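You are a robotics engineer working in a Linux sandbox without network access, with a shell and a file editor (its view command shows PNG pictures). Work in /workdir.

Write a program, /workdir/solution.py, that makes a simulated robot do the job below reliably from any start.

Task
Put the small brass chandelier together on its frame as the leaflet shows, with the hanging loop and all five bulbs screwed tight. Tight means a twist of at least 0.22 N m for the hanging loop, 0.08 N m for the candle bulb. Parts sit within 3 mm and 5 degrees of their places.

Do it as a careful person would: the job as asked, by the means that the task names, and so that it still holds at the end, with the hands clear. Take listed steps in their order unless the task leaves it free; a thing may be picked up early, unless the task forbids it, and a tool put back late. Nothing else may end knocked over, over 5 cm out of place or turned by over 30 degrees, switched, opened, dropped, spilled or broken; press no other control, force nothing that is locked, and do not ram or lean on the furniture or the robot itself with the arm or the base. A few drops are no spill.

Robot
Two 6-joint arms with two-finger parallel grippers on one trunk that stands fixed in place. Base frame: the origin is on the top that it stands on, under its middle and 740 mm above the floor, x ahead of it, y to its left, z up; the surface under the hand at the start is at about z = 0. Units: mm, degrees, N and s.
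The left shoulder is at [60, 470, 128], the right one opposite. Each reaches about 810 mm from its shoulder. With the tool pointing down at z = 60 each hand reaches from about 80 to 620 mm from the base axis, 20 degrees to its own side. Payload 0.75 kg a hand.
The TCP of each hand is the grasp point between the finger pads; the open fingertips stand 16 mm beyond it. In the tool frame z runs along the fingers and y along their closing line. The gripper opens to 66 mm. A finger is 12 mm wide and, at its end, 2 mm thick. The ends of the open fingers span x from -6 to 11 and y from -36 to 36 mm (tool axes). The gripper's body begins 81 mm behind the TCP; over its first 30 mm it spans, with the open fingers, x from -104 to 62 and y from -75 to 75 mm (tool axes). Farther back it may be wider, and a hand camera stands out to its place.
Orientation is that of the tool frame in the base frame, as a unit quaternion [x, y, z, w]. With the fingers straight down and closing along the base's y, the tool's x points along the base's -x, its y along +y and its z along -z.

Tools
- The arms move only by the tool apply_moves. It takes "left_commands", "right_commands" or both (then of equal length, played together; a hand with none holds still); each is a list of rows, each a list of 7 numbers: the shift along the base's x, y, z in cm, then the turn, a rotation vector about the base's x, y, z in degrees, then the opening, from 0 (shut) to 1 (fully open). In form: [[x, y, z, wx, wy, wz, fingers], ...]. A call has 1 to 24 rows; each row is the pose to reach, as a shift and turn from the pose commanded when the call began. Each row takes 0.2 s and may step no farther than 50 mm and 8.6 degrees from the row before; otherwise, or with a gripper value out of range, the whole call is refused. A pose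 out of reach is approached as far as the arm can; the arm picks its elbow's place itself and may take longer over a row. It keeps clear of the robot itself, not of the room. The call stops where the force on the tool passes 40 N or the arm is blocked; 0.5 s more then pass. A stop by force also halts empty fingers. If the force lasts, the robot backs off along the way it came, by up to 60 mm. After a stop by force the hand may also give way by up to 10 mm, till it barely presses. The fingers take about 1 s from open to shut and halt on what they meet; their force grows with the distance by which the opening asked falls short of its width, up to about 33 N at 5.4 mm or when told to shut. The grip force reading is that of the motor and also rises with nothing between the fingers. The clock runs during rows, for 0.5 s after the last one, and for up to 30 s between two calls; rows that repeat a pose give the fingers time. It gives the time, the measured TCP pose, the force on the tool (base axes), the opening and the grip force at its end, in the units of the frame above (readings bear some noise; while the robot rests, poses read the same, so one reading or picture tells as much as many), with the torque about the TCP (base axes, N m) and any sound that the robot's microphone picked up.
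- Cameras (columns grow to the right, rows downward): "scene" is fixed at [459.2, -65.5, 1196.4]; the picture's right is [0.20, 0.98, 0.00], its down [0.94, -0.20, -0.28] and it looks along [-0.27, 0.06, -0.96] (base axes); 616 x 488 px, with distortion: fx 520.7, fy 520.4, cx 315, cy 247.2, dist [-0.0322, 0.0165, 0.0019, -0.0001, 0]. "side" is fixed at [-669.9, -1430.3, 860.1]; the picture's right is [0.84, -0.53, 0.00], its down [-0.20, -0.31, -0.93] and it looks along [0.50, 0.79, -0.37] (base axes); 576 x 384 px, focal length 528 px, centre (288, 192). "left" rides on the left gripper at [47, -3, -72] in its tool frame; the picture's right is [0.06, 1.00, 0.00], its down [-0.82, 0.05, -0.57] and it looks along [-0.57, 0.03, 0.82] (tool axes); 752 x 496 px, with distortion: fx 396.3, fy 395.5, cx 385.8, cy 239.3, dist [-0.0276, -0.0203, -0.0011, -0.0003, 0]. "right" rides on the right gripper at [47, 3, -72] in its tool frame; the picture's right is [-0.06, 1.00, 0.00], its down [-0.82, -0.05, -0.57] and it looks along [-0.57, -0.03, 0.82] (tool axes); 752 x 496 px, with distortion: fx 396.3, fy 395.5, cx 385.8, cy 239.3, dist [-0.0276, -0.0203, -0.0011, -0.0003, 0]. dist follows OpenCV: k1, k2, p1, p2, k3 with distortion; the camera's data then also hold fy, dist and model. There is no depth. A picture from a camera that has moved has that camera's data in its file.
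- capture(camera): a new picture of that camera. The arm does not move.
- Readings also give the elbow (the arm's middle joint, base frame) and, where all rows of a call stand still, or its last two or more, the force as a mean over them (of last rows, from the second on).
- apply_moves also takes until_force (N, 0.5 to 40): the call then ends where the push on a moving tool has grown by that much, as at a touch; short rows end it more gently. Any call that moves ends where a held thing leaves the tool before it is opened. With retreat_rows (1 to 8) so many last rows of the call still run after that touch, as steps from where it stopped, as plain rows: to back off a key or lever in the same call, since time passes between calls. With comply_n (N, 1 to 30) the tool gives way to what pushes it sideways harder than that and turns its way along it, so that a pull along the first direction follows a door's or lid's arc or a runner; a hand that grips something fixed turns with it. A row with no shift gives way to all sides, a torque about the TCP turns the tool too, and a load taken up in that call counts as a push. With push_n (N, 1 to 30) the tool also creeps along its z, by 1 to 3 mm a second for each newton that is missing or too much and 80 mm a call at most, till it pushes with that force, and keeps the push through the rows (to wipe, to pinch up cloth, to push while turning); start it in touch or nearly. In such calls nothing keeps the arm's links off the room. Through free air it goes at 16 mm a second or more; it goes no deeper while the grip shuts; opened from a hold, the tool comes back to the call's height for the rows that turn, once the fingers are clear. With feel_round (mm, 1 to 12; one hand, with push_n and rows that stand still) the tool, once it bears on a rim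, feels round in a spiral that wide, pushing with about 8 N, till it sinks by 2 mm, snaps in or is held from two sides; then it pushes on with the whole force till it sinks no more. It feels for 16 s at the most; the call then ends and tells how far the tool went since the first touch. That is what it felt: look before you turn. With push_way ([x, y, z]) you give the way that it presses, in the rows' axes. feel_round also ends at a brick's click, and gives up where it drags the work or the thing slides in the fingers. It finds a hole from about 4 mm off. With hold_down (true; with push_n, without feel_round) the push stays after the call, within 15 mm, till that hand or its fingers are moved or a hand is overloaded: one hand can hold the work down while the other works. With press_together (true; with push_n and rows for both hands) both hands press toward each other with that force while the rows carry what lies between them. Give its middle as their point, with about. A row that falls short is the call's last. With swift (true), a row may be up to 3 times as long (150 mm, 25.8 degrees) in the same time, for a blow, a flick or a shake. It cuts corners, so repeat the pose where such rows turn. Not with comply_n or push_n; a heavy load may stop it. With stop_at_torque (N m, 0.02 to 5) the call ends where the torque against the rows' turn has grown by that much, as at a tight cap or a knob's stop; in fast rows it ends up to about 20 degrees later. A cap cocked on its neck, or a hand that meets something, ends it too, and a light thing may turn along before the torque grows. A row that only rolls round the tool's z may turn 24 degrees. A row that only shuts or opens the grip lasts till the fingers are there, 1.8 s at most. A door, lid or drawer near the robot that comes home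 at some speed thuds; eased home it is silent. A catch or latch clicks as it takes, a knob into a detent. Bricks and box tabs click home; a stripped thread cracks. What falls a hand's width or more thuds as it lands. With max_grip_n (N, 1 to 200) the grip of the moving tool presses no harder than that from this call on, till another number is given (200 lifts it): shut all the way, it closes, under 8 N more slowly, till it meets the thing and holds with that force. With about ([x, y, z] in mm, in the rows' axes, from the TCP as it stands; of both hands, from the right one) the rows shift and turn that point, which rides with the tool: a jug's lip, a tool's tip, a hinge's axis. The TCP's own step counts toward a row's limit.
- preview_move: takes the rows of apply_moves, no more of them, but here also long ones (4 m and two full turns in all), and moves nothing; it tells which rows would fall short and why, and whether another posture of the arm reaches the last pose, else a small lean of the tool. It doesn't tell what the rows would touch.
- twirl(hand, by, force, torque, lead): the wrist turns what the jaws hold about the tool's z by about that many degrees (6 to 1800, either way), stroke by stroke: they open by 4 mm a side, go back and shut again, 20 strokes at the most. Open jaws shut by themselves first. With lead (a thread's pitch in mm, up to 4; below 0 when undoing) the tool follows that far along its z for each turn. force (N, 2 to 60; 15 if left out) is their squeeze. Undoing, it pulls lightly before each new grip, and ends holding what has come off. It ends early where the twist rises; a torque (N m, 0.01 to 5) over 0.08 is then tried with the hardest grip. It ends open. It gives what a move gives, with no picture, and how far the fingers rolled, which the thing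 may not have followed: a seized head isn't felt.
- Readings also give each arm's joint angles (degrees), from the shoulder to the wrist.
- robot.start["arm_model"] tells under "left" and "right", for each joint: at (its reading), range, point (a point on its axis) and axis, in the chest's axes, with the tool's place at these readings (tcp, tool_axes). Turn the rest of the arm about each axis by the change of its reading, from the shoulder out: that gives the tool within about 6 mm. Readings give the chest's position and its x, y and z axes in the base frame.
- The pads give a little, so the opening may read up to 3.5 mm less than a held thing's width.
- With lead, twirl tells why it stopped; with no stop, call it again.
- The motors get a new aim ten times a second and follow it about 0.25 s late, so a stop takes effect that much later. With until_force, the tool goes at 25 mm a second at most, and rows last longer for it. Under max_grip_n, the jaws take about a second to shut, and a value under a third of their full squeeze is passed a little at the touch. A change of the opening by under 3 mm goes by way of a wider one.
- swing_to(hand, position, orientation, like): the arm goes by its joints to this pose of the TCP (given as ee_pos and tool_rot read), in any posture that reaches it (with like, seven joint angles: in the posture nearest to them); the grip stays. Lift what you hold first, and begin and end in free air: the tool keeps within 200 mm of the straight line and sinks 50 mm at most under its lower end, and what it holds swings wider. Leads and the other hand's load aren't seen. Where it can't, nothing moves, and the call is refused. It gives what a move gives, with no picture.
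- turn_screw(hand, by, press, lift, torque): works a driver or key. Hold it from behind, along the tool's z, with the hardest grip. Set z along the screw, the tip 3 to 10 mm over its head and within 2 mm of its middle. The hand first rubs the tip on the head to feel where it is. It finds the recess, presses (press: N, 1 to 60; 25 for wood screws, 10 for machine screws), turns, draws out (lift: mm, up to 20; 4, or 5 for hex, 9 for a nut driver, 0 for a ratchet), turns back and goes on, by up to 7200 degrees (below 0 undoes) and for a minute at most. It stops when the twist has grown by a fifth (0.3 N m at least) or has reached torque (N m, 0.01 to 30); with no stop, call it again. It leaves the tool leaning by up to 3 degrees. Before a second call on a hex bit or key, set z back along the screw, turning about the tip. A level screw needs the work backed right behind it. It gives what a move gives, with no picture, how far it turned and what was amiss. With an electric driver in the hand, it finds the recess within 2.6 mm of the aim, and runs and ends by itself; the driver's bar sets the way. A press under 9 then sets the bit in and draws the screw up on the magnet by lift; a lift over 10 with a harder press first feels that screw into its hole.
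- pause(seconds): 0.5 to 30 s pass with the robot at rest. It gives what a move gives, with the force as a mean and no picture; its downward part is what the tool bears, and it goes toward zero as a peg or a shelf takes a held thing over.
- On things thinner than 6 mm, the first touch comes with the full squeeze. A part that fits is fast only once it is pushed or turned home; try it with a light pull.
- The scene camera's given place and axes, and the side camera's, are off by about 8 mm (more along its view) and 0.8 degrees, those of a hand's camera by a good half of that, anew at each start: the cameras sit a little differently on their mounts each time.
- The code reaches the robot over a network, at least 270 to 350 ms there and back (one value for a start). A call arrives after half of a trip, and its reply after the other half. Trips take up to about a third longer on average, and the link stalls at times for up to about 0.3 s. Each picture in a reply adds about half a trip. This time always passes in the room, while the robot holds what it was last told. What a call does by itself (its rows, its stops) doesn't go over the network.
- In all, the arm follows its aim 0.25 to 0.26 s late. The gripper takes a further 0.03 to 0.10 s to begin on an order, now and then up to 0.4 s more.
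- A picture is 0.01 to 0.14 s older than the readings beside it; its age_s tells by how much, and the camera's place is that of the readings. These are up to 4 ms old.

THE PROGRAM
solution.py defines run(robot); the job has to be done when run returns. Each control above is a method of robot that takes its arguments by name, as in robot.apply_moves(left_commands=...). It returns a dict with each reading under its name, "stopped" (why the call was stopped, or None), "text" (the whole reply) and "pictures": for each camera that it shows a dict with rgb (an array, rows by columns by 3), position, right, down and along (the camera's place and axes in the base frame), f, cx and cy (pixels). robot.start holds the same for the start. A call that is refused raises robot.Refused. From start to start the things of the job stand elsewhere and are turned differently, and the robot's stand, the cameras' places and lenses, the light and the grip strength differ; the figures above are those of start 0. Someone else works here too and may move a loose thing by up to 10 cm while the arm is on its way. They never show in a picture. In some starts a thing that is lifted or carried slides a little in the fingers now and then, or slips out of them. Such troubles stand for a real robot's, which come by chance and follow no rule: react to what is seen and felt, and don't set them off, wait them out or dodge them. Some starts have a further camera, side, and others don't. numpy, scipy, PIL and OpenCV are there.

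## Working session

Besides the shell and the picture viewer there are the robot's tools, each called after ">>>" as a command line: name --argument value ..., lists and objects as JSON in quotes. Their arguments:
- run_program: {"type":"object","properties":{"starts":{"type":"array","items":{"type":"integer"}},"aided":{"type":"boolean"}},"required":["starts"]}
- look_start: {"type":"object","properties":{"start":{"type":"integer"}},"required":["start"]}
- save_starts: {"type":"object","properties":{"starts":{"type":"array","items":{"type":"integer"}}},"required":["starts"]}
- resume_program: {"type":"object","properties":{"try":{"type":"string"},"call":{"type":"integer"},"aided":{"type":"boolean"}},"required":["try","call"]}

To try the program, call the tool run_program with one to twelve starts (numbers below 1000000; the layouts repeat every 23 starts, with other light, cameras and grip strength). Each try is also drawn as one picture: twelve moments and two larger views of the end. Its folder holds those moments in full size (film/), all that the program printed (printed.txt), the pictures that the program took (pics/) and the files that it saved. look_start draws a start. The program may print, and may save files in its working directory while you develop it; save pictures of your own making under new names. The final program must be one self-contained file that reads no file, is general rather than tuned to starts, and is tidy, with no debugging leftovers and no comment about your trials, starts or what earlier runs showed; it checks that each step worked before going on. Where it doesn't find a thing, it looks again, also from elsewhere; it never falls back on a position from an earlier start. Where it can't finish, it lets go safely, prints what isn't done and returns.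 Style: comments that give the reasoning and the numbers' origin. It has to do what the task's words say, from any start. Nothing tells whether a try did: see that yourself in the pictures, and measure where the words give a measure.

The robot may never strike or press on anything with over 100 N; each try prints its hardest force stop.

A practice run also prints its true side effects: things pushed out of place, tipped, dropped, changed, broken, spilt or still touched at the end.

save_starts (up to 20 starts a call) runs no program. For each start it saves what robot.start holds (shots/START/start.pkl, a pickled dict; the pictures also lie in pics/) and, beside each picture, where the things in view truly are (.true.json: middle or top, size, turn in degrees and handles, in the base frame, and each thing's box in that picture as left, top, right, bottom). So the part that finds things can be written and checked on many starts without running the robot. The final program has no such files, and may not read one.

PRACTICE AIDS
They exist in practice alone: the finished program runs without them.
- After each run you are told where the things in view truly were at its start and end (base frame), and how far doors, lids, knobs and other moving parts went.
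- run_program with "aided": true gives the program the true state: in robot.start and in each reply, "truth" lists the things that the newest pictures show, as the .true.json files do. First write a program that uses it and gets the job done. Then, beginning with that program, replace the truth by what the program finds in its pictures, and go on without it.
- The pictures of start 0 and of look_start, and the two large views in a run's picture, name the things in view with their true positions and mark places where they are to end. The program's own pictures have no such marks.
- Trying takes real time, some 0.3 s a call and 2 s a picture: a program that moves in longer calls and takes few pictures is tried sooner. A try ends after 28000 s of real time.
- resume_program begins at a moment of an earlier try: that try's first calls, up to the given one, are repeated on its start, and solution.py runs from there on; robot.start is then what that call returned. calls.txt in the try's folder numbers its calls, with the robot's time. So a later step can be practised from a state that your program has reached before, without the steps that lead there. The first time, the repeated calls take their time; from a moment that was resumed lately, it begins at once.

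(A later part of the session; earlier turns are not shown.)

>>> run_program --starts '[29996,29997,29998,29999,30000,30002]'

```text
start 29996: the program ran to its end; ended at 1531 s after 705 calls; force stops 0; side effects: none; picture: runs/047_start29996/film.png
truly, at the start (base frame, mm): brass column middle [395.0, 188.0, 41.0], turned -64.0 degrees; brass crown middle [332.0, 353.0, 12.0], turned -105.0 degrees; candle sleeve middle [201.0, 436.0, 29.0], turned -111.0 degrees; candle sleeve middle [57.0, 282.0, 29.0], turned -71.0 degrees; candle sleeve middle [205.0, 167.0, 29.0], turned -111.0 degrees; candle sleeve middle [229.0, 338.0, 29.0], turned -82.0 degrees; candle sleeve middle [316.0, 216.0, 29.0], turned -78.0 degrees; hanging loop middle [328.0, 472.0, 27.0], turned -129.0 degrees; candle bulb middle [230.0, -206.0, 52.0], turned -97.0 degrees; candle bulb middle [222.0, -271.0, 52.0], turned -97.0 degrees; candle bulb middle [214.0, -337.0, 52.0], turned -97.0 degrees; candle bulb middle [292.0, -247.0, 52.0], turned -97.0 degrees; candle bulb middle [284.0, -312.0, 52.0], turned -97.0 degrees; bulb holder middle [255.0, -275.0, 11.0], turned -97.0 degrees; leaflet middle [525.0, -285.0, 133.0], turned -97.0 degrees
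truly, at the end (base frame, mm): brass column middle [300.0, 10.0, 127.0], turned -32.0 degrees; brass crown middle [301.0, 10.0, 180.0], turned 97.0 degrees; candle sleeve middle [254.0, 151.0, 123.0], turned -64.0 degrees; candle sleeve middle [254.0, -131.0, 123.0], turned 68.0 degrees; candle sleeve middle [152.0, 10.0, 123.0], turned 129.0 degrees; candle sleeve middle [420.0, 97.0, 123.0], turned 11.0 degrees; candle sleeve middle [420.0, -77.0, 123.0], turned -30.0 degrees; hanging loop middle [300.0, 10.0, 219.0], turned 99.0 degrees; candle bulb middle [420.0, -77.0, 182.0], turned -133.0 degrees; candle bulb middle [254.0, -131.0, 182.0], turned 29.0 degrees; candle bulb middle [152.0, 10.0, 182.0], turned 62.0 degrees; candle bulb middle [254.0, 151.0, 182.0], turned -101.0 degrees; candle bulb middle [420.0, 97.0, 182.0], turned -120.0 degrees; bulb holder middle [255.0, -276.0, 11.0], turned -96.0 degrees; leaflet middle [525.0, -285.0, 133.0], turned -97.0 degrees; tall side middle [270.0, 724.0, 51.0], turned 0.0 degrees
The chandelier is put together.
cpu 98 calls 705

start 29997: the program ran to its end; ended at 1719 s after 793 calls; force stops 0; side effects: none; picture: runs/047_start29997/film.png
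truly, at the start (base frame, mm): brass column middle [308.0, 208.0, 41.0], turned -65.0 degrees; brass crown middle [356.0, 307.0, 12.0], turned -108.0 degrees; candle sleeve middle [46.0, 299.0, 29.0], turned -58.0 degrees; candle sleeve middle [123.0, 260.0, 29.0], turned -93.0 degrees; candle sleeve middle [295.0, 133.0, 29.0], turned -104.0 degrees; candle sleeve middle [156.0, 363.0, 29.0], turned -77.0 degrees; candle sleeve middle [188.0, 198.0, 29.0], turned -77.0 degrees; hanging loop middle [231.0, 441.0, 27.0], turned -80.0 degrees; candle bulb middle [258.0, -249.0, 52.0], turned -74.0 degrees; candle bulb middle [276.0, -313.0, 52.0], turned -74.0 degrees; candle bulb middle [295.0, -376.0, 52.0], turned -74.0 degrees; candle bulb middle [331.0, -263.0, 52.0], turned -74.0 degrees; candle bulb middle [349.0, -326.0, 52.0], turned -74.0 degrees; bulb holder middle [308.0, -303.0, 11.0], turned -74.0 degrees; leaflet middle [536.0, -262.0, 133.0], turned -98.0 degrees
truly, at the end (base frame, mm): brass column middle [299.0, 10.0, 127.0], turned -5.0 degrees; brass crown middle [299.0, 10.0, 180.0], turned 85.0 degrees; candle sleeve middle [420.0, 97.0, 123.0], turned 151.0 degrees; candle sleeve middle [254.0, -130.0, 123.0], turned 30.0 degrees; candle sleeve middle [255.0, 151.0, 123.0], turned 63.0 degrees; candle sleeve middle [420.0, -77.0, 123.0], turned -110.0 degrees; candle sleeve middle [152.0, 10.0, 123.0], turned 170.0 degrees; hanging loop middle [300.0, 10.0, 219.0], turned 71.0 degrees; candle bulb middle [420.0, 97.0, 182.0], turned 37.0 degrees; candle bulb middle [254.0, 151.0, 182.0], turned 84.0 degrees; candle bulb middle [152.0, 10.0, 182.0], turned 120.0 degrees; candle bulb middle [254.0, -131.0, 182.0], turned 65.0 degrees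; candle bulb middle [420.0, -77.0, 182.0], turned 93.0 degrees; bulb holder middle [308.0, -303.0, 11.0], turned -74.0 degrees; leaflet middle [536.0, -262.0, 133.0], turned -98.0 degrees; tall side middle [270.0, 724.0, 51.0], turned 0.0 degrees
crown: the crown is not where it was
hanging loop: the loop is not where it was
hanging loop: a part had to be set down elsewhere first
hanging loop: the loop is not where it was
The chandelier is put together.
cpu 116 calls 793

start 29998: the program ran to its end; ended at 1644 s after 740 calls; force stops 0; side effects: none; picture: runs/047_start29998/film.png
truly, at the start (base frame, mm): brass column middle [202.0, 152.0, 41.0], turned -110.0 degrees; brass crown middle [256.0, 229.0, 12.0], turned -87.0 degrees; candle sleeve middle [127.0, 339.0, 29.0], turned -66.0 degrees; candle sleeve middle [191.0, 327.0, 29.0], turned -59.0 degrees; candle sleeve middle [61.0, 198.0, 29.0], turned -114.0 degrees; candle sleeve middle [343.0, 375.0, 29.0], turned -66.0 degrees; candle sleeve middle [145.0, 242.0, 29.0], turned -87.0 degrees; hanging loop middle [382.0, 305.0, 27.0], turned -54.0 degrees; candle bulb middle [215.0, -266.0, 52.0], turned -84.0 degrees; candle bulb middle [223.0, -331.0, 52.0], turned -84.0 degrees; candle bulb middle [230.0, -397.0, 52.0], turned -84.0 degrees; candle bulb middle [285.0, -291.0, 52.0], turned -84.0 degrees; candle bulb middle [292.0, -357.0, 52.0], turned -84.0 degrees; bulb holder middle [255.0, -328.0, 11.0], turned -84.0 degrees; leaflet middle [513.0, -296.0, 133.0], turned -89.0 degrees
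truly, at the end (base frame, mm): brass column middle [300.0, 10.0, 127.0], turned 154.0 degrees; brass crown middle [300.0, 9.0, 180.0], turned -101.0 degrees; candle sleeve middle [255.0, 150.0, 123.0], turned 71.0 degrees; candle sleeve middle [254.0, -131.0, 123.0], turned 16.0 degrees; candle sleeve middle [420.0, -77.0, 123.0], turned -120.0 degrees; candle sleeve middle [152.0, 9.0, 123.0], turned -58.0 degrees; candle sleeve middle [420.0, 97.0, 123.0], turned 40.0 degrees; hanging loop middle [300.0, 10.0, 219.0], turned 99.0 degrees; candle bulb middle [254.0, -131.0, 182.0], turned 146.0 degrees; candle bulb middle [152.0, 10.0, 182.0], turned 75.0 degrees; candle bulb middle [420.0, -77.0, 182.0], turned 61.0 degrees; candle bulb middle [254.0, 151.0, 182.0], turned -103.0 degrees; candle bulb middle [420.0, 97.0, 182.0], turned -115.0 degrees; bulb holder middle [255.0, -328.0, 11.0], turned -84.0 degrees; leaflet middle [513.0, -296.0, 133.0], turned -89.0 degrees; tall side middle [270.0, 724.0, 51.0], turned 0.0 degrees
column: the column is not where it was
The chandelier is put together.
cpu 97 calls 740

start 29999: the program ran to its end; ended at 1679 s after 735 calls; force stops 0; side effects: none; picture: runs/047_start29999/film.png
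truly, at the start (base frame, mm): brass column middle [239.0, 231.0, 41.0], turned -96.0 degrees; brass crown middle [324.0, 252.0, 12.0], turned -70.0 degrees; candle sleeve middle [57.0, 260.0, 29.0], turned -63.0 degrees; candle sleeve middle [285.0, 398.0, 29.0], turned -62.0 degrees; candle sleeve middle [175.0, 207.0, 29.0], turned -106.0 degrees; candle sleeve middle [233.0, 368.0, 29.0], turned -73.0 degrees; candle sleeve middle [158.0, 296.0, 29.0], turned -54.0 degrees; hanging loop middle [433.0, 312.0, 27.0], turned -72.0 degrees; candle bulb middle [186.0, -165.0, 52.0], turned -94.0 degrees; candle bulb middle [182.0, -231.0, 52.0], turned -94.0 degrees; candle bulb middle [178.0, -296.0, 52.0], turned -94.0 degrees; candle bulb middle [250.0, -202.0, 52.0], turned -94.0 degrees; candle bulb middle [246.0, -268.0, 52.0], turned -94.0 degrees; leaflet middle [436.0, -280.0, 133.0], turned -78.0 degrees; bulb holder middle [215.0, -233.0, 11.0], turned -94.0 degrees
truly, at the end (base frame, mm): brass column middle [300.0, 10.0, 127.0], turned 46.0 degrees; brass crown middle [300.0, 11.0, 180.0], turned -54.0 degrees; candle sleeve middle [254.0, -130.0, 123.0], turned -97.0 degrees; candle sleeve middle [152.0, 9.0, 123.0], turned -91.0 degrees; candle sleeve middle [420.0, -77.0, 123.0], turned 164.0 degrees; candle sleeve middle [254.0, 152.0, 123.0], turned 78.0 degrees; candle sleeve middle [420.0, 97.0, 123.0], turned 72.0 degrees; hanging loop middle [300.0, 10.0, 219.0], turned -6.0 degrees; candle bulb middle [420.0, 97.0, 182.0], turned -102.0 degrees; candle bulb middle [254.0, -131.0, 182.0], turned 114.0 degrees; candle bulb middle [152.0, 10.0, 182.0], turned -93.0 degrees; candle bulb middle [420.0, -77.0, 182.0], turned -121.0 degrees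; candle bulb middle [254.0, 151.0, 182.0], turned -97.0 degrees; leaflet middle [462.0, -286.0, 133.0], turned -102.0 degrees; bulb holder middle [215.0, -233.0, 11.0], turned -94.0 degrees; tall side middle [270.0, 724.0, 51.0], turned 0.0 degrees
The chandelier is put together.
cpu 202 calls 735

start 30000: the program ran to its end; ended at 1586 s after 701 calls; force stops 0; side effects: none; picture: runs/047_start30000/film.png
truly, at the start (base frame, mm): brass column middle [384.0, 223.0, 41.0], turned -85.0 degrees; brass crown middle [366.0, 348.0, 12.0], turned -79.0 degrees; candle sleeve middle [95.0, 312.0, 29.0], turned -120.0 degrees; candle sleeve middle [69.0, 230.0, 29.0], turned -71.0 degrees; candle sleeve middle [51.0, 187.0, 29.0], turned -91.0 degrees; candle sleeve middle [142.0, 240.0, 29.0], turned -68.0 degrees; candle sleeve middle [318.0, 282.0, 29.0], turned -121.0 degrees; hanging loop middle [255.0, 425.0, 27.0], turned -109.0 degrees; candle bulb middle [172.0, -168.0, 52.0], turned -122.0 degrees; candle bulb middle [136.0, -224.0, 52.0], turned -122.0 degrees; candle bulb middle [101.0, -280.0, 52.0], turned -122.0 degrees; candle bulb middle [210.0, -232.0, 52.0], turned -122.0 degrees; candle bulb middle [174.0, -287.0, 52.0], turned -122.0 degrees; leaflet middle [546.0, -247.0, 133.0], turned -86.0 degrees; bulb holder middle [164.0, -242.0, 11.0], turned -122.0 degrees
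truly, at the end (base frame, mm): brass column middle [300.0, 10.0, 127.0], turned 62.0 degrees; brass crown middle [300.0, 10.0, 180.0], turned -55.0 degrees; candle sleeve middle [255.0, 151.0, 123.0], turned 108.0 degrees; candle sleeve middle [152.0, 9.0, 123.0], turned -20.0 degrees; candle sleeve middle [419.0, -76.0, 123.0], turned -120.0 degrees; candle sleeve middle [254.0, -130.0, 123.0], turned 42.0 degrees; candle sleeve middle [420.0, 97.0, 123.0], turned -69.0 degrees; hanging loop middle [300.0, 10.0, 219.0], turned 104.0 degrees; candle bulb middle [420.0, 97.0, 182.0], turned -94.0 degrees; candle bulb middle [254.0, 151.0, 182.0], turned -14.0 degrees; candle bulb middle [254.0, -131.0, 182.0], turned 115.0 degrees; candle bulb middle [420.0, -77.0, 182.0], turned -121.0 degrees; candle bulb middle [152.0, 10.0, 182.0], turned 147.0 degrees; bulb holder middle [164.0, -242.0, 11.0], turned -122.0 degrees; leaflet middle [546.0, -247.0, 133.0], turned -86.0 degrees; tall side middle [270.0, 724.0, 51.0], turned 0.0 degrees
The chandelier is put together.
cpu 91 calls 701

start 30002: the program ran to its end; ended at 1524 s after 698 calls; force stops 0; side effects: none; picture: runs/047_start30002/film.png
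truly, at the start (base frame, mm): brass column middle [393.0, 228.0, 41.0], turned -53.0 degrees; brass crown middle [361.0, 346.0, 12.0], turned -125.0 degrees; candle sleeve middle [124.0, 324.0, 29.0], turned -56.0 degrees; candle sleeve middle [200.0, 215.0, 29.0], turned -99.0 degrees; candle sleeve middle [190.0, 150.0, 29.0], turned -105.0 degrees; candle sleeve middle [142.0, 267.0, 29.0], turned -70.0 degrees; candle sleeve middle [276.0, 231.0, 29.0], turned -80.0 degrees; hanging loop middle [363.0, 468.0, 27.0], turned -99.0 degrees; candle bulb middle [273.0, -202.0, 52.0], turned -82.0 degrees; candle bulb middle [282.0, -267.0, 52.0], turned -82.0 degrees; candle bulb middle [292.0, -332.0, 52.0], turned -82.0 degrees; candle bulb middle [343.0, -225.0, 52.0], turned -82.0 degrees; candle bulb middle [352.0, -290.0, 52.0], turned -82.0 degrees; bulb holder middle [315.0, -262.0, 11.0], turned -82.0 degrees; leaflet middle [547.0, -251.0, 133.0], turned -91.0 degrees
truly, at the end (base frame, mm): brass column middle [300.0, 10.0, 127.0], turned -16.0 degrees; brass crown middle [300.0, 9.0, 180.0], turned 84.0 degrees; candle sleeve middle [255.0, 150.0, 123.0], turned -129.0 degrees; candle sleeve middle [255.0, -131.0, 123.0], turned -170.0 degrees; candle sleeve middle [419.0, -76.0, 123.0], turned -44.0 degrees; candle sleeve middle [420.0, 96.0, 123.0], turned 123.0 degrees; candle sleeve middle [152.0, 9.0, 123.0], turned -28.0 degrees; hanging loop middle [300.0, 10.0, 219.0], turned -69.0 degrees; candle bulb middle [254.0, -131.0, 182.0], turned -122.0 degrees; candle bulb middle [152.0, 10.0, 182.0], turned 67.0 degrees; candle bulb middle [254.0, 151.0, 182.0], turned -72.0 degrees; candle bulb middle [420.0, -77.0, 182.0], turned 39.0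 degrees; candle bulb middle [420.0, 97.0, 182.0], turned -121.0 degrees; bulb holder middle [314.0, -263.0, 11.0], turned -82.0 degrees; leaflet middle [547.0, -251.0, 133.0], turned -91.0 degrees; tall side middle [270.0, 724.0, 51.0], turned 0.0 degrees
The chandelier is put together.
cpu 97 calls 698
```

```bash
cd /workdir; cp -r src /tmp/src_047; ls runs/047_start29999 runs/047_start29999/film; wc -l runs/047_start29999/notes.txt; grep -n -i "leaflet" runs/047_start29999/notes.txt | head -20; cat src/85_leaflet.py
```

```text
runs/047_start29999:
calls.txt
ds.pkl
film
film.png
kept.pkl
log.pkl
notes.txt
pics
printed.txt
solution.py

runs/047_start29999/film:
00_0s.png
01_44s.png
02_95s.png
03_193s.png
04_282s.png
05_397s.png
06_561s.png
07_767s.png
08_1001s.png
09_1240s.png
10_1449s.png
11_1679s.png
327 runs/047_start29999/notes.txt
3:28 leaflet 0.34 [ 433.1 -276.1] -78.18 942 0.89 0.95 
34:89 leaflet off [0. 0. 0. 0. 0. 0.] -8.53 
35:89 leaflet way 60 [ 29.9  -6.   -0.1  -0.1   0.1 -25. ] 41.47 10.63 
36:89 leaflet grip right [185.  -51.   79.9] [-0.9 -0.2 -0.3] [ 0.3 -0.5 -0.8] 13.12 
39:115 leaflet 0.21 [ 457.  -292.1] -102.14 530 0.74 0.83 
40:115 leaflet off [ 23.9 -16.   -2.6  -0.5   0.5 -24. ] 37.57 


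# ------------------------------------------------- a leaflet that is in the way

BOARD = pose([0, -96, 2]) @ spin(0, -30)  # x along the leaflet's board, z up its slope
# Of the 5 cm and 30 degrees that the leaflet may end out of place, some is kept for it to slip in the fingers.
MOST_SHIFT, MOST_TURN = 36, 25


def leaflet_gap(T, points):
    """How far the points stay outside the leaflet at the pose(s) T, at the least."""
    planes = SHAPES["leaflet"].pieces[0].planes
    return (put(inv(T), points) @ planes[:, :3].T + planes[:, 3]).max(-1).min(-1)


class Mover(Slider):
    def way_out(self, leaflet, home, work):
        """Poses that draw the leaflet out from under the frame along its length, turn it, and
        bring it back near home where it leaves most room for the work. Also the end that leads."""
        others = np.vstack([put(self.frame, FRAME.skin[::10]),
                            *[put(T, shape.skin[::20]) for shape, T in self.blockers(leaflet)]])
        steps = grid(span(MOST_SHIFT, 4), span(MOST_SHIFT, 4), [0], [0], [0], span(MOST_TURN, 2.5))
        goals = home @ poses(steps[np.linalg.norm(steps[:, :2], axis=1) <= MOST_SHIFT])
        goal = max(goals, key=lambda T: min(leaflet_gap(T, work) - 30, leaflet_gap(T, others), 10)
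                   - 0.05 * np.linalg.norm(between(home, T)))
        end = -np.sign(put(inv(leaflet.T), self.frame[None, :3, 3])[0, 0])
        for out in range(0, 130, 10):
            first = leaflet.T @ pose([end * out, 0, 0])
            second = goal @ pose([end * max(0, end * (inv(goal) @ first)[0, 3]), 0, 0])
            legs = (leaflet.T, first), (first, second), (second, goal)
            way = np.array([moved(A, between(A, B) * k) for A, B in legs for k in np.linspace(0, 1, 9)[1:]])
            if leaflet_gap(way[7:], others).min() > min(12, leaflet_gap(goal, others) - 1):
                note("leaflet way", out, between(home, goal), leaflet_gap(goal, work), leaflet_gap(goal, others))  #DBG
                return way, end
        raise Trouble("the leaflet is in the way and can't be moved")

    def drag(self, leaflet, way, end):
        """Pinches the leaflet's board deeply at one end and slides it along the way."""
        grips = np.array([BOARD @ pose([end * 185, 0, height]) @ spin(1, -end * (90 + tilt)) @ spin(2, roll)
                          for height, tilt, roll in grid(np.arange(90, 280, 20), np.arange(0, 70, 10), [0, 180])])
        grips = grips[leaflet_gap(np.eye(4), put(grips, BODY_BALLS[:, :3])) > 32]
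        chain = [leaflet.T @ grips @ pose([0, 0, -65]), *(np.array([leaflet.T, *way[3::4]])[:, None] @ grips),
                 way[-1] @ grips @ pose([0, 0, -65])]
        # The lower the grip, the less the leaflet tips.
        scores = np.array([rate(self.room(arm, leaflet), chain, FULL_WIDTH) - grips[:, 2, 3] / 30 for arm in self.arms])
        if scores.max() < -50:
            raise Trouble("neither hand finds a grip on the leaflet")
        arm, grip = self.arms[scores.max(1).argmax()], grips[scores.max(0).argmax()]
        note("leaflet grip", arm.hand, grip[:3, 3], grip[:3, 2], grip[:3, 0], scores.max())  #DBG
        self.travel(arm, arm.joints_for(leaflet.T @ grip @ pose([0, 0, -65])))
        arm.follow(arm.straight(leaflet.T @ grip), speed=15)
        arm.settle(leaflet.T @ grip, 2)
        arm.shut(200)
        note(" shut", arm.width, between(leaflet.T @ grip, arm.tool))  #DBG
        if 0.5 < arm.width < 8:
            arm.follow(arm.joints_for(way @ grip), speed=10, touching=True, until_force=15)
            note(" dragged", arm.width, between(way[-1] @ grip, arm.tool), arm.force, arm.moment * 100)  #DBG
            arm.relax()
            leaflet.T = arm.tool @ inv(grip)
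        arm.grip(FULL_WIDTH)
        arm.follow(arm.straight(arm.tool @ pose([0, 0, -65])), speed=15)
        self.park(arm)

    def make_room(self):
        """Moves the leaflet a little if it stands over a socket or too near one for the fingers."""
        leaflet = self.loose("leaflet")[0]
        work = put(self.frame @ np.array(SOCKETS), grid([0], [0], np.arange(CUP_TOP, 260, 20))).reshape(-1, 3)
        home = leaflet.T
        for _ in range(4):
            off = between(home, leaflet.T)
            note("leaflet off", off, leaflet_gap(leaflet.T, work))  #DBG
            if leaflet_gap(leaflet.T, work) > 22 and np.linalg.norm(off[:2]) < 44 and abs(off[5]) < 28:
                return
            self.drag(leaflet, *self.way_out(leaflet, home, work))
            self.things.remove(leaflet)
            leaflet = self.find_leaflet()
        raise Trouble("the leaflet stays in the way")
```

View /workdir/runs/047_start29999/film.png

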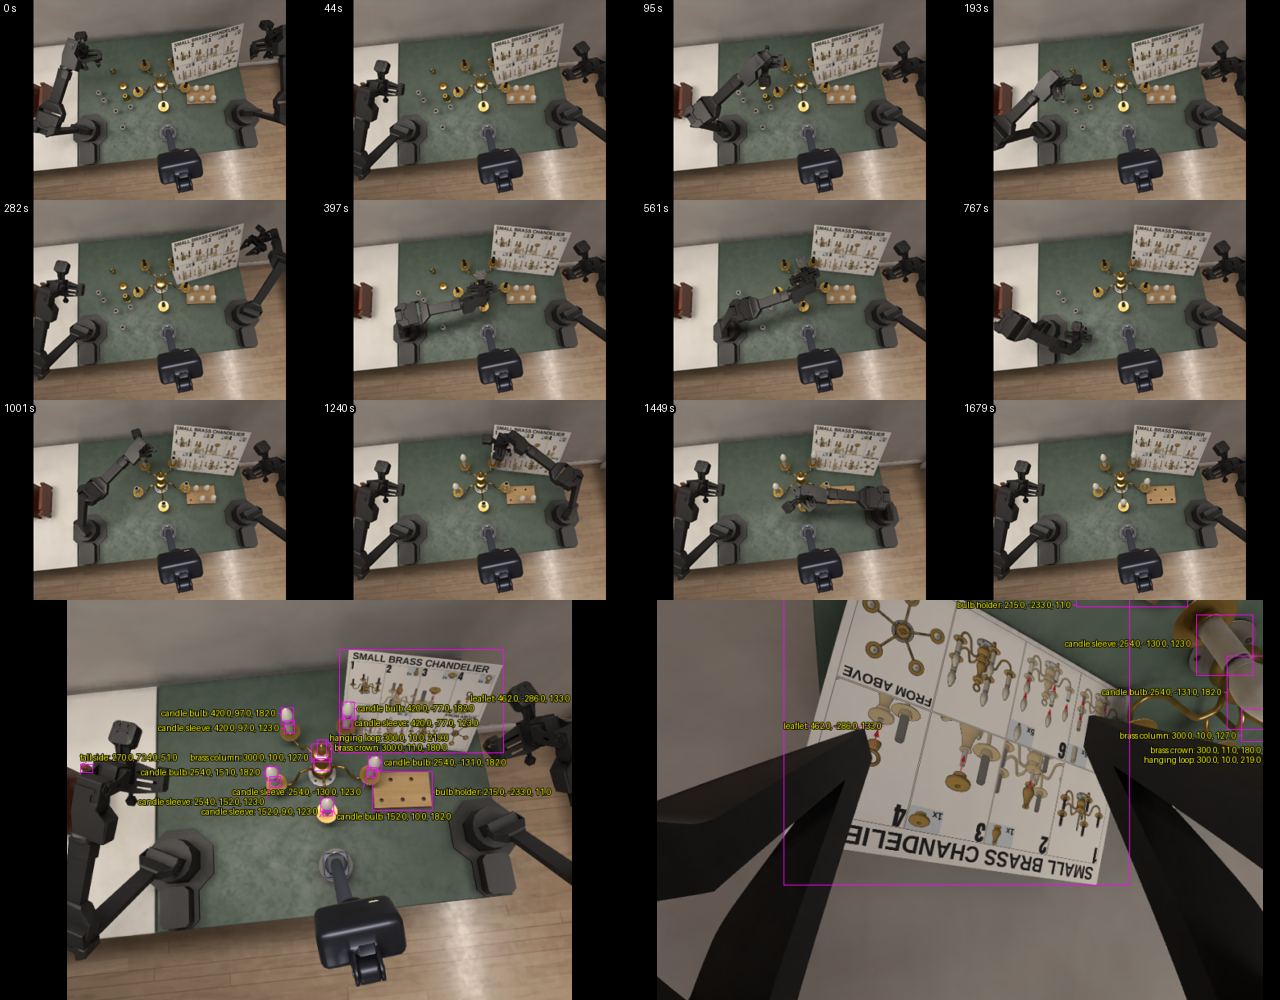

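```bash
cd /workdir; cat src/90_job.py; for d in runs/047_*; do echo $d; grep -i -E "tight|twirl|torque" $d/notes.txt | cut -c1-200 | tail -4; done
```

```text
# ----------------------------------------------------------------- the job

class Job(Mover):
    steps = ()

    def places(self):
        """The leaflet's steps in their order. Of like parts, the one for the farthest socket goes
        first, so that the hand need not reach over those that are in."""
        def on_stem(name, kind, seat, rest):
            return Place(name, kind, self.frame @ pose([0, 0, seat]), STEM_TOP, rest)

        crown = HUB_TOP + SHAPES["column"].skin[:, 2].max()
        loop = crown + SHAPES["crown"].skin[:, 2].max()
        # The loop's thread takes hold 1 mm down the stem. A bulb sinks 6 mm and is then turned 7.5 mm deeper.
        places = [on_stem("column", "column", HUB_TOP, HUB_TOP), on_stem("crown", "crown", crown, crown),
                  on_stem("hanging loop", "loop", loop, STEM_TOP - 1)]
        for kind, seat, rest in (("sleeve", CUP_TOP, CUP_TOP), ("bulb", SOCKET_TOP - 13.5, SOCKET_TOP - 6)):
            side = np.mean([thing.T[1, 3] for thing in self.loose(kind)])
            shoulder = SHOULDER["left" if side > 0 else "right"]
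            sockets = sorted(self.frame @ np.array(SOCKETS), key=lambda T: -np.linalg.norm(T[:3, 3] - shoulder))
            places += [Place(f"{kind} {k + 1}", kind, raised(T, seat), SOCKET_TOP, rest) for k, T in enumerate(sockets)]
        return places

    def inspect(self, place, thing):
        """Looks at the place from several sides, and tells whether the part is on it, at whatever height."""
        self.park_both()
        points = put(place.seat, thing.shape.skin[::40])
        arm = min(self.arms, key=lambda arm: np.linalg.norm(SHOULDER[arm.hand] - points[0]))
        pictures, others = self.look_over(arm, points, 4), [(FRAME, self.frame), *self.blockers(thing)]
        fits = []
        for turn in spin(2, HALF_TURN if thing.kind == "loop" else [0]):
            tries = np.array([place.at(z) @ turn for z in np.arange(place.seat[2, 3], place.mouth + 1, 0.5)])
            score = sum(match(picture, thing.shape, tries[0], tries, 1.5, others)[0] for picture in pictures)
            T = tries[np.argmax(score)]
            fits.append(Fit(pictures, thing.shape, T, T, [1, 1, 2, 3, 3, 8], (5, 4, 3, 3), others))
        fit = max(fits, key=lambda fit: fit.share)
        note(" inspect", between(place.seat, fit.T), len(pictures), fit.seen, fit.share)  #DBG
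        if fit.share > 0.6:
            thing.T = fit.T
        return fit.share > 0.6

    def is_home(self, place, thing):
        """Within the task's 3 mm and 5 degrees, less what the measure may be off."""
        return abs(thing.T[2, 3] - place.seat[2, 3]) < 2 and angle_between(thing.T[:3, 2], UP) < 4

    def hand_over(self, place):
        """A bulb can't stand on the table. If the hand that gets at it does not reach its socket, it
        stands it in the free socket that both hands reach best. Tells whether there was one."""
        free = [other for other in self.steps if other.kind == "bulb" and other is not place and not other.thing]
        if place.kind != "bulb" or not free or any(map(self.loose_on, free)):
            return False
        stand = copy.copy(min(free, key=lambda other: max(np.linalg.norm(other.seat[:3, 3] - shoulder)
                                                          for shoulder in SHOULDER.values())))
        stand.thread, stand.tried = None, []
        way = self.choose_grip(stand)
        if way:
            self.pick(stand, *way)
            self.put_on(way[0], stand)
            stand.thing.place = None
        return bool(way)

    def shift_part(self, place):
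        """A part that no hand can bring straight to its place is set down elsewhere. If no hand can
        grip it, the parts that crowd it are; if there are none, it is slid into the open."""
        parts = self.parts_for(place)
        crowd = [thing for thing in self.loose("crown", "loop", "sleeve") if thing not in parts
                 and np.linalg.norm(self.middle(thing) - self.middle(parts[0])) < 110]
        way, goal = self.choose_shift(place, parts)
        if way is None:
            way, goal = self.choose_shift(place, crowd)
        if way is None:
            arm, thing, *stroke = self.choose_slide(place)
            self.slide(arm, thing, *stroke)
            raise Lost(thing)
        arm, thing = way[:2]
        self.pick(place, *way)
        thing.spare_spot = goal
        self.set_down(arm)
        if 0.9 < goal[2, 2] < 0.99:
            thing.T = pose([*goal[:2, 3], 0]) @ spin(2, np.degrees(np.arctan2(goal[1, 0], goal[0, 0])))
        if not self.spot(arm, thing):
            raise Lost(thing)

    def try_step(self, place):
        arm = None
        if self.missing():
            self.survey()
        if place.thing is None:
            way = self.choose_grip(place)
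            if way is None:
                if not self.hand_over(place):
                    self.shift_part(place)
                raise Trouble("a part had to be set down elsewhere first")
            arm = way[0]
            self.pick(place, *way)
            self.put_on(arm, place)
        thing, threaded = place.thing, bool(place.thread)
        if threaded:
            arm = self.screw(place)
        if not (arm and self.spot(arm, thing) and self.is_home(place, thing)):
            if not self.inspect(place, thing):
                raise Lost(thing)
            if thing.T[2, 3] > place.rest + (-1.5 if threaded else 2):
                thing.place = place.thing = None  # to be taken off and put on anew
            if place.thing is None or not self.is_home(place, thing) or (threaded and not arm):
                raise Trouble(f"the {thing.kind} is not home, or not tight")
        note("DONE", place.name, between(place.seat, thing.T))  #DBG
        thing.T = place.seat @ spin(2, between(place.seat, thing.T)[5])
        place.done = True

    def find_again(self, place, thing):
        """A part that has left the fingers over the frame may have dropped onto the nearest place for it."""
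        thing.place = place.thing = None
        last = thing.T[:3, 3]
        near = min((other for other in self.steps if other.kind == thing.kind and not other.done),
                   key=lambda other: np.linalg.norm(other.seat[:3, 3] - last))
        thing.T = near.at(near.mouth)  # the hand keeps clear of it there
        if last[2] > CUP_TOP - 20 and self.inspect(near, thing):
            if near is place and thing.T[2, 3] < place.rest + 2 and angle_between(thing.T[:3, 2], UP) < 4:
                thing.place, place.thing = place, thing
        else:
            self.things.remove(thing)
            self.survey(last)

    def free_hands(self):
        for arm in self.arms:
            if arm.held:
                self.set_down(arm)

    def do_step(self, place):
        lost = None
        for _ in range(18):
            try:
                self.free_hands()
                if lost:
                    thing, lost = lost, None
                    self.find_again(place, thing)
                return self.try_step(place)
            except Stuck:
                raise
            except Trouble as trouble:
                print(f"{place.name}: {trouble}")
                lost = trouble.thing if isinstance(trouble, Lost) else lost
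        raise Trouble(f"the {place.name} could not be fitted")


def run(robot):
    job = Job(robot)
    try:
        job.begin()
        job.survey()
        job.steps = job.places()
        job.make_room()
        for place in job.steps:
            job.do_step(place)
        print("The chandelier is put together.")
    except Trouble as trouble:
        left = [place.name for place in job.steps if not place.done]
        print(f"Stopped: {trouble}. Not done:", ", ".join(left) or "all")
    try:
        job.free_hands()
        job.park_both()
    except Trouble as trouble:
        print(f"The hands could not be taken away: {trouble}")
runs/047_start29996
  STOP 471 stopped in row 12 (left hand): the torque grew by the amount asked; the commanded pose is now the measured one
  STOP 559 stopped in row 16 (right hand): the torque grew by the amount asked; the commanded pose is now the measured one
  STOP 628 stopped in row 14 (right hand): the torque grew by the amount asked; the commanded pose is now the measured one
  STOP 695 stopped in row 11 (right hand): the torque grew by the amount asked; the commanded pose is now the measured one
runs/047_start29997
  STOP 575 stopped in row 11 (left hand): the torque grew by the amount asked; the commanded pose is now the measured one
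  STOP 653 stopped in row 16 (right hand): the torque grew by the amount asked; the commanded pose is now the measured one
  STOP 717 stopped in row 14 (right hand): the torque grew by the amount asked; the commanded pose is now the measured one
  STOP 783 stopped in row 11 (right hand): the torque grew by the amount asked; the commanded pose is now the measured one
runs/047_start29998
  STOP 505 stopped in row 11 (left hand): the torque grew by the amount asked; the commanded pose is now the measured one
  STOP 596 stopped in row 3 (right hand): the torque grew by the amount asked; the commanded pose is now the measured one
  STOP 661 stopped in row 14 (right hand): the torque grew by the amount asked; the commanded pose is now the measured one
  STOP 731 stopped in row 11 (right hand): the torque grew by the amount asked; the commanded pose is now the measured one
runs/047_start29999
  STOP 513 stopped in row 11 (left hand): the torque grew by the amount asked; the commanded pose is now the measured one
  STOP 597 stopped in row 4 (right hand): the torque grew by the amount asked; the commanded pose is now the measured one
  STOP 661 stopped in row 17 (right hand): the torque grew by the amount asked; the commanded pose is now the measured one
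  STOP 726 stopped in row 11 (right hand): the torque grew by the amount asked; the commanded pose is now the measured one
runs/047_start30000
  STOP 472 stopped in row 10 (left hand): the torque grew by the amount asked; the commanded pose is now the measured one
  STOP 559 stopped in row 16 (right hand): the torque grew by the amount asked; the commanded pose is now the measured one
  STOP 623 stopped in row 13 (right hand): the torque grew by the amount asked; the commanded pose is now the measured one
  STOP 689 stopped in row 10 (right hand): the torque grew by the amount asked; the commanded pose is now the measured one
runs/047_start30002
  STOP 411 stopped in row 15 (left hand): the torque grew by the amount asked; the commanded pose is now the measured one
  STOP 477 stopped in row 10 (left hand): the torque grew by the amount asked; the commanded pose is now the measured one
  STOP 623 stopped in row 10 (right hand): the torque grew by the amount asked; the commanded pose is now the measured one
  STOP 687 stopped in row 11 (right hand): the torque grew by the amount asked; the commanded pose is now the measured one
```

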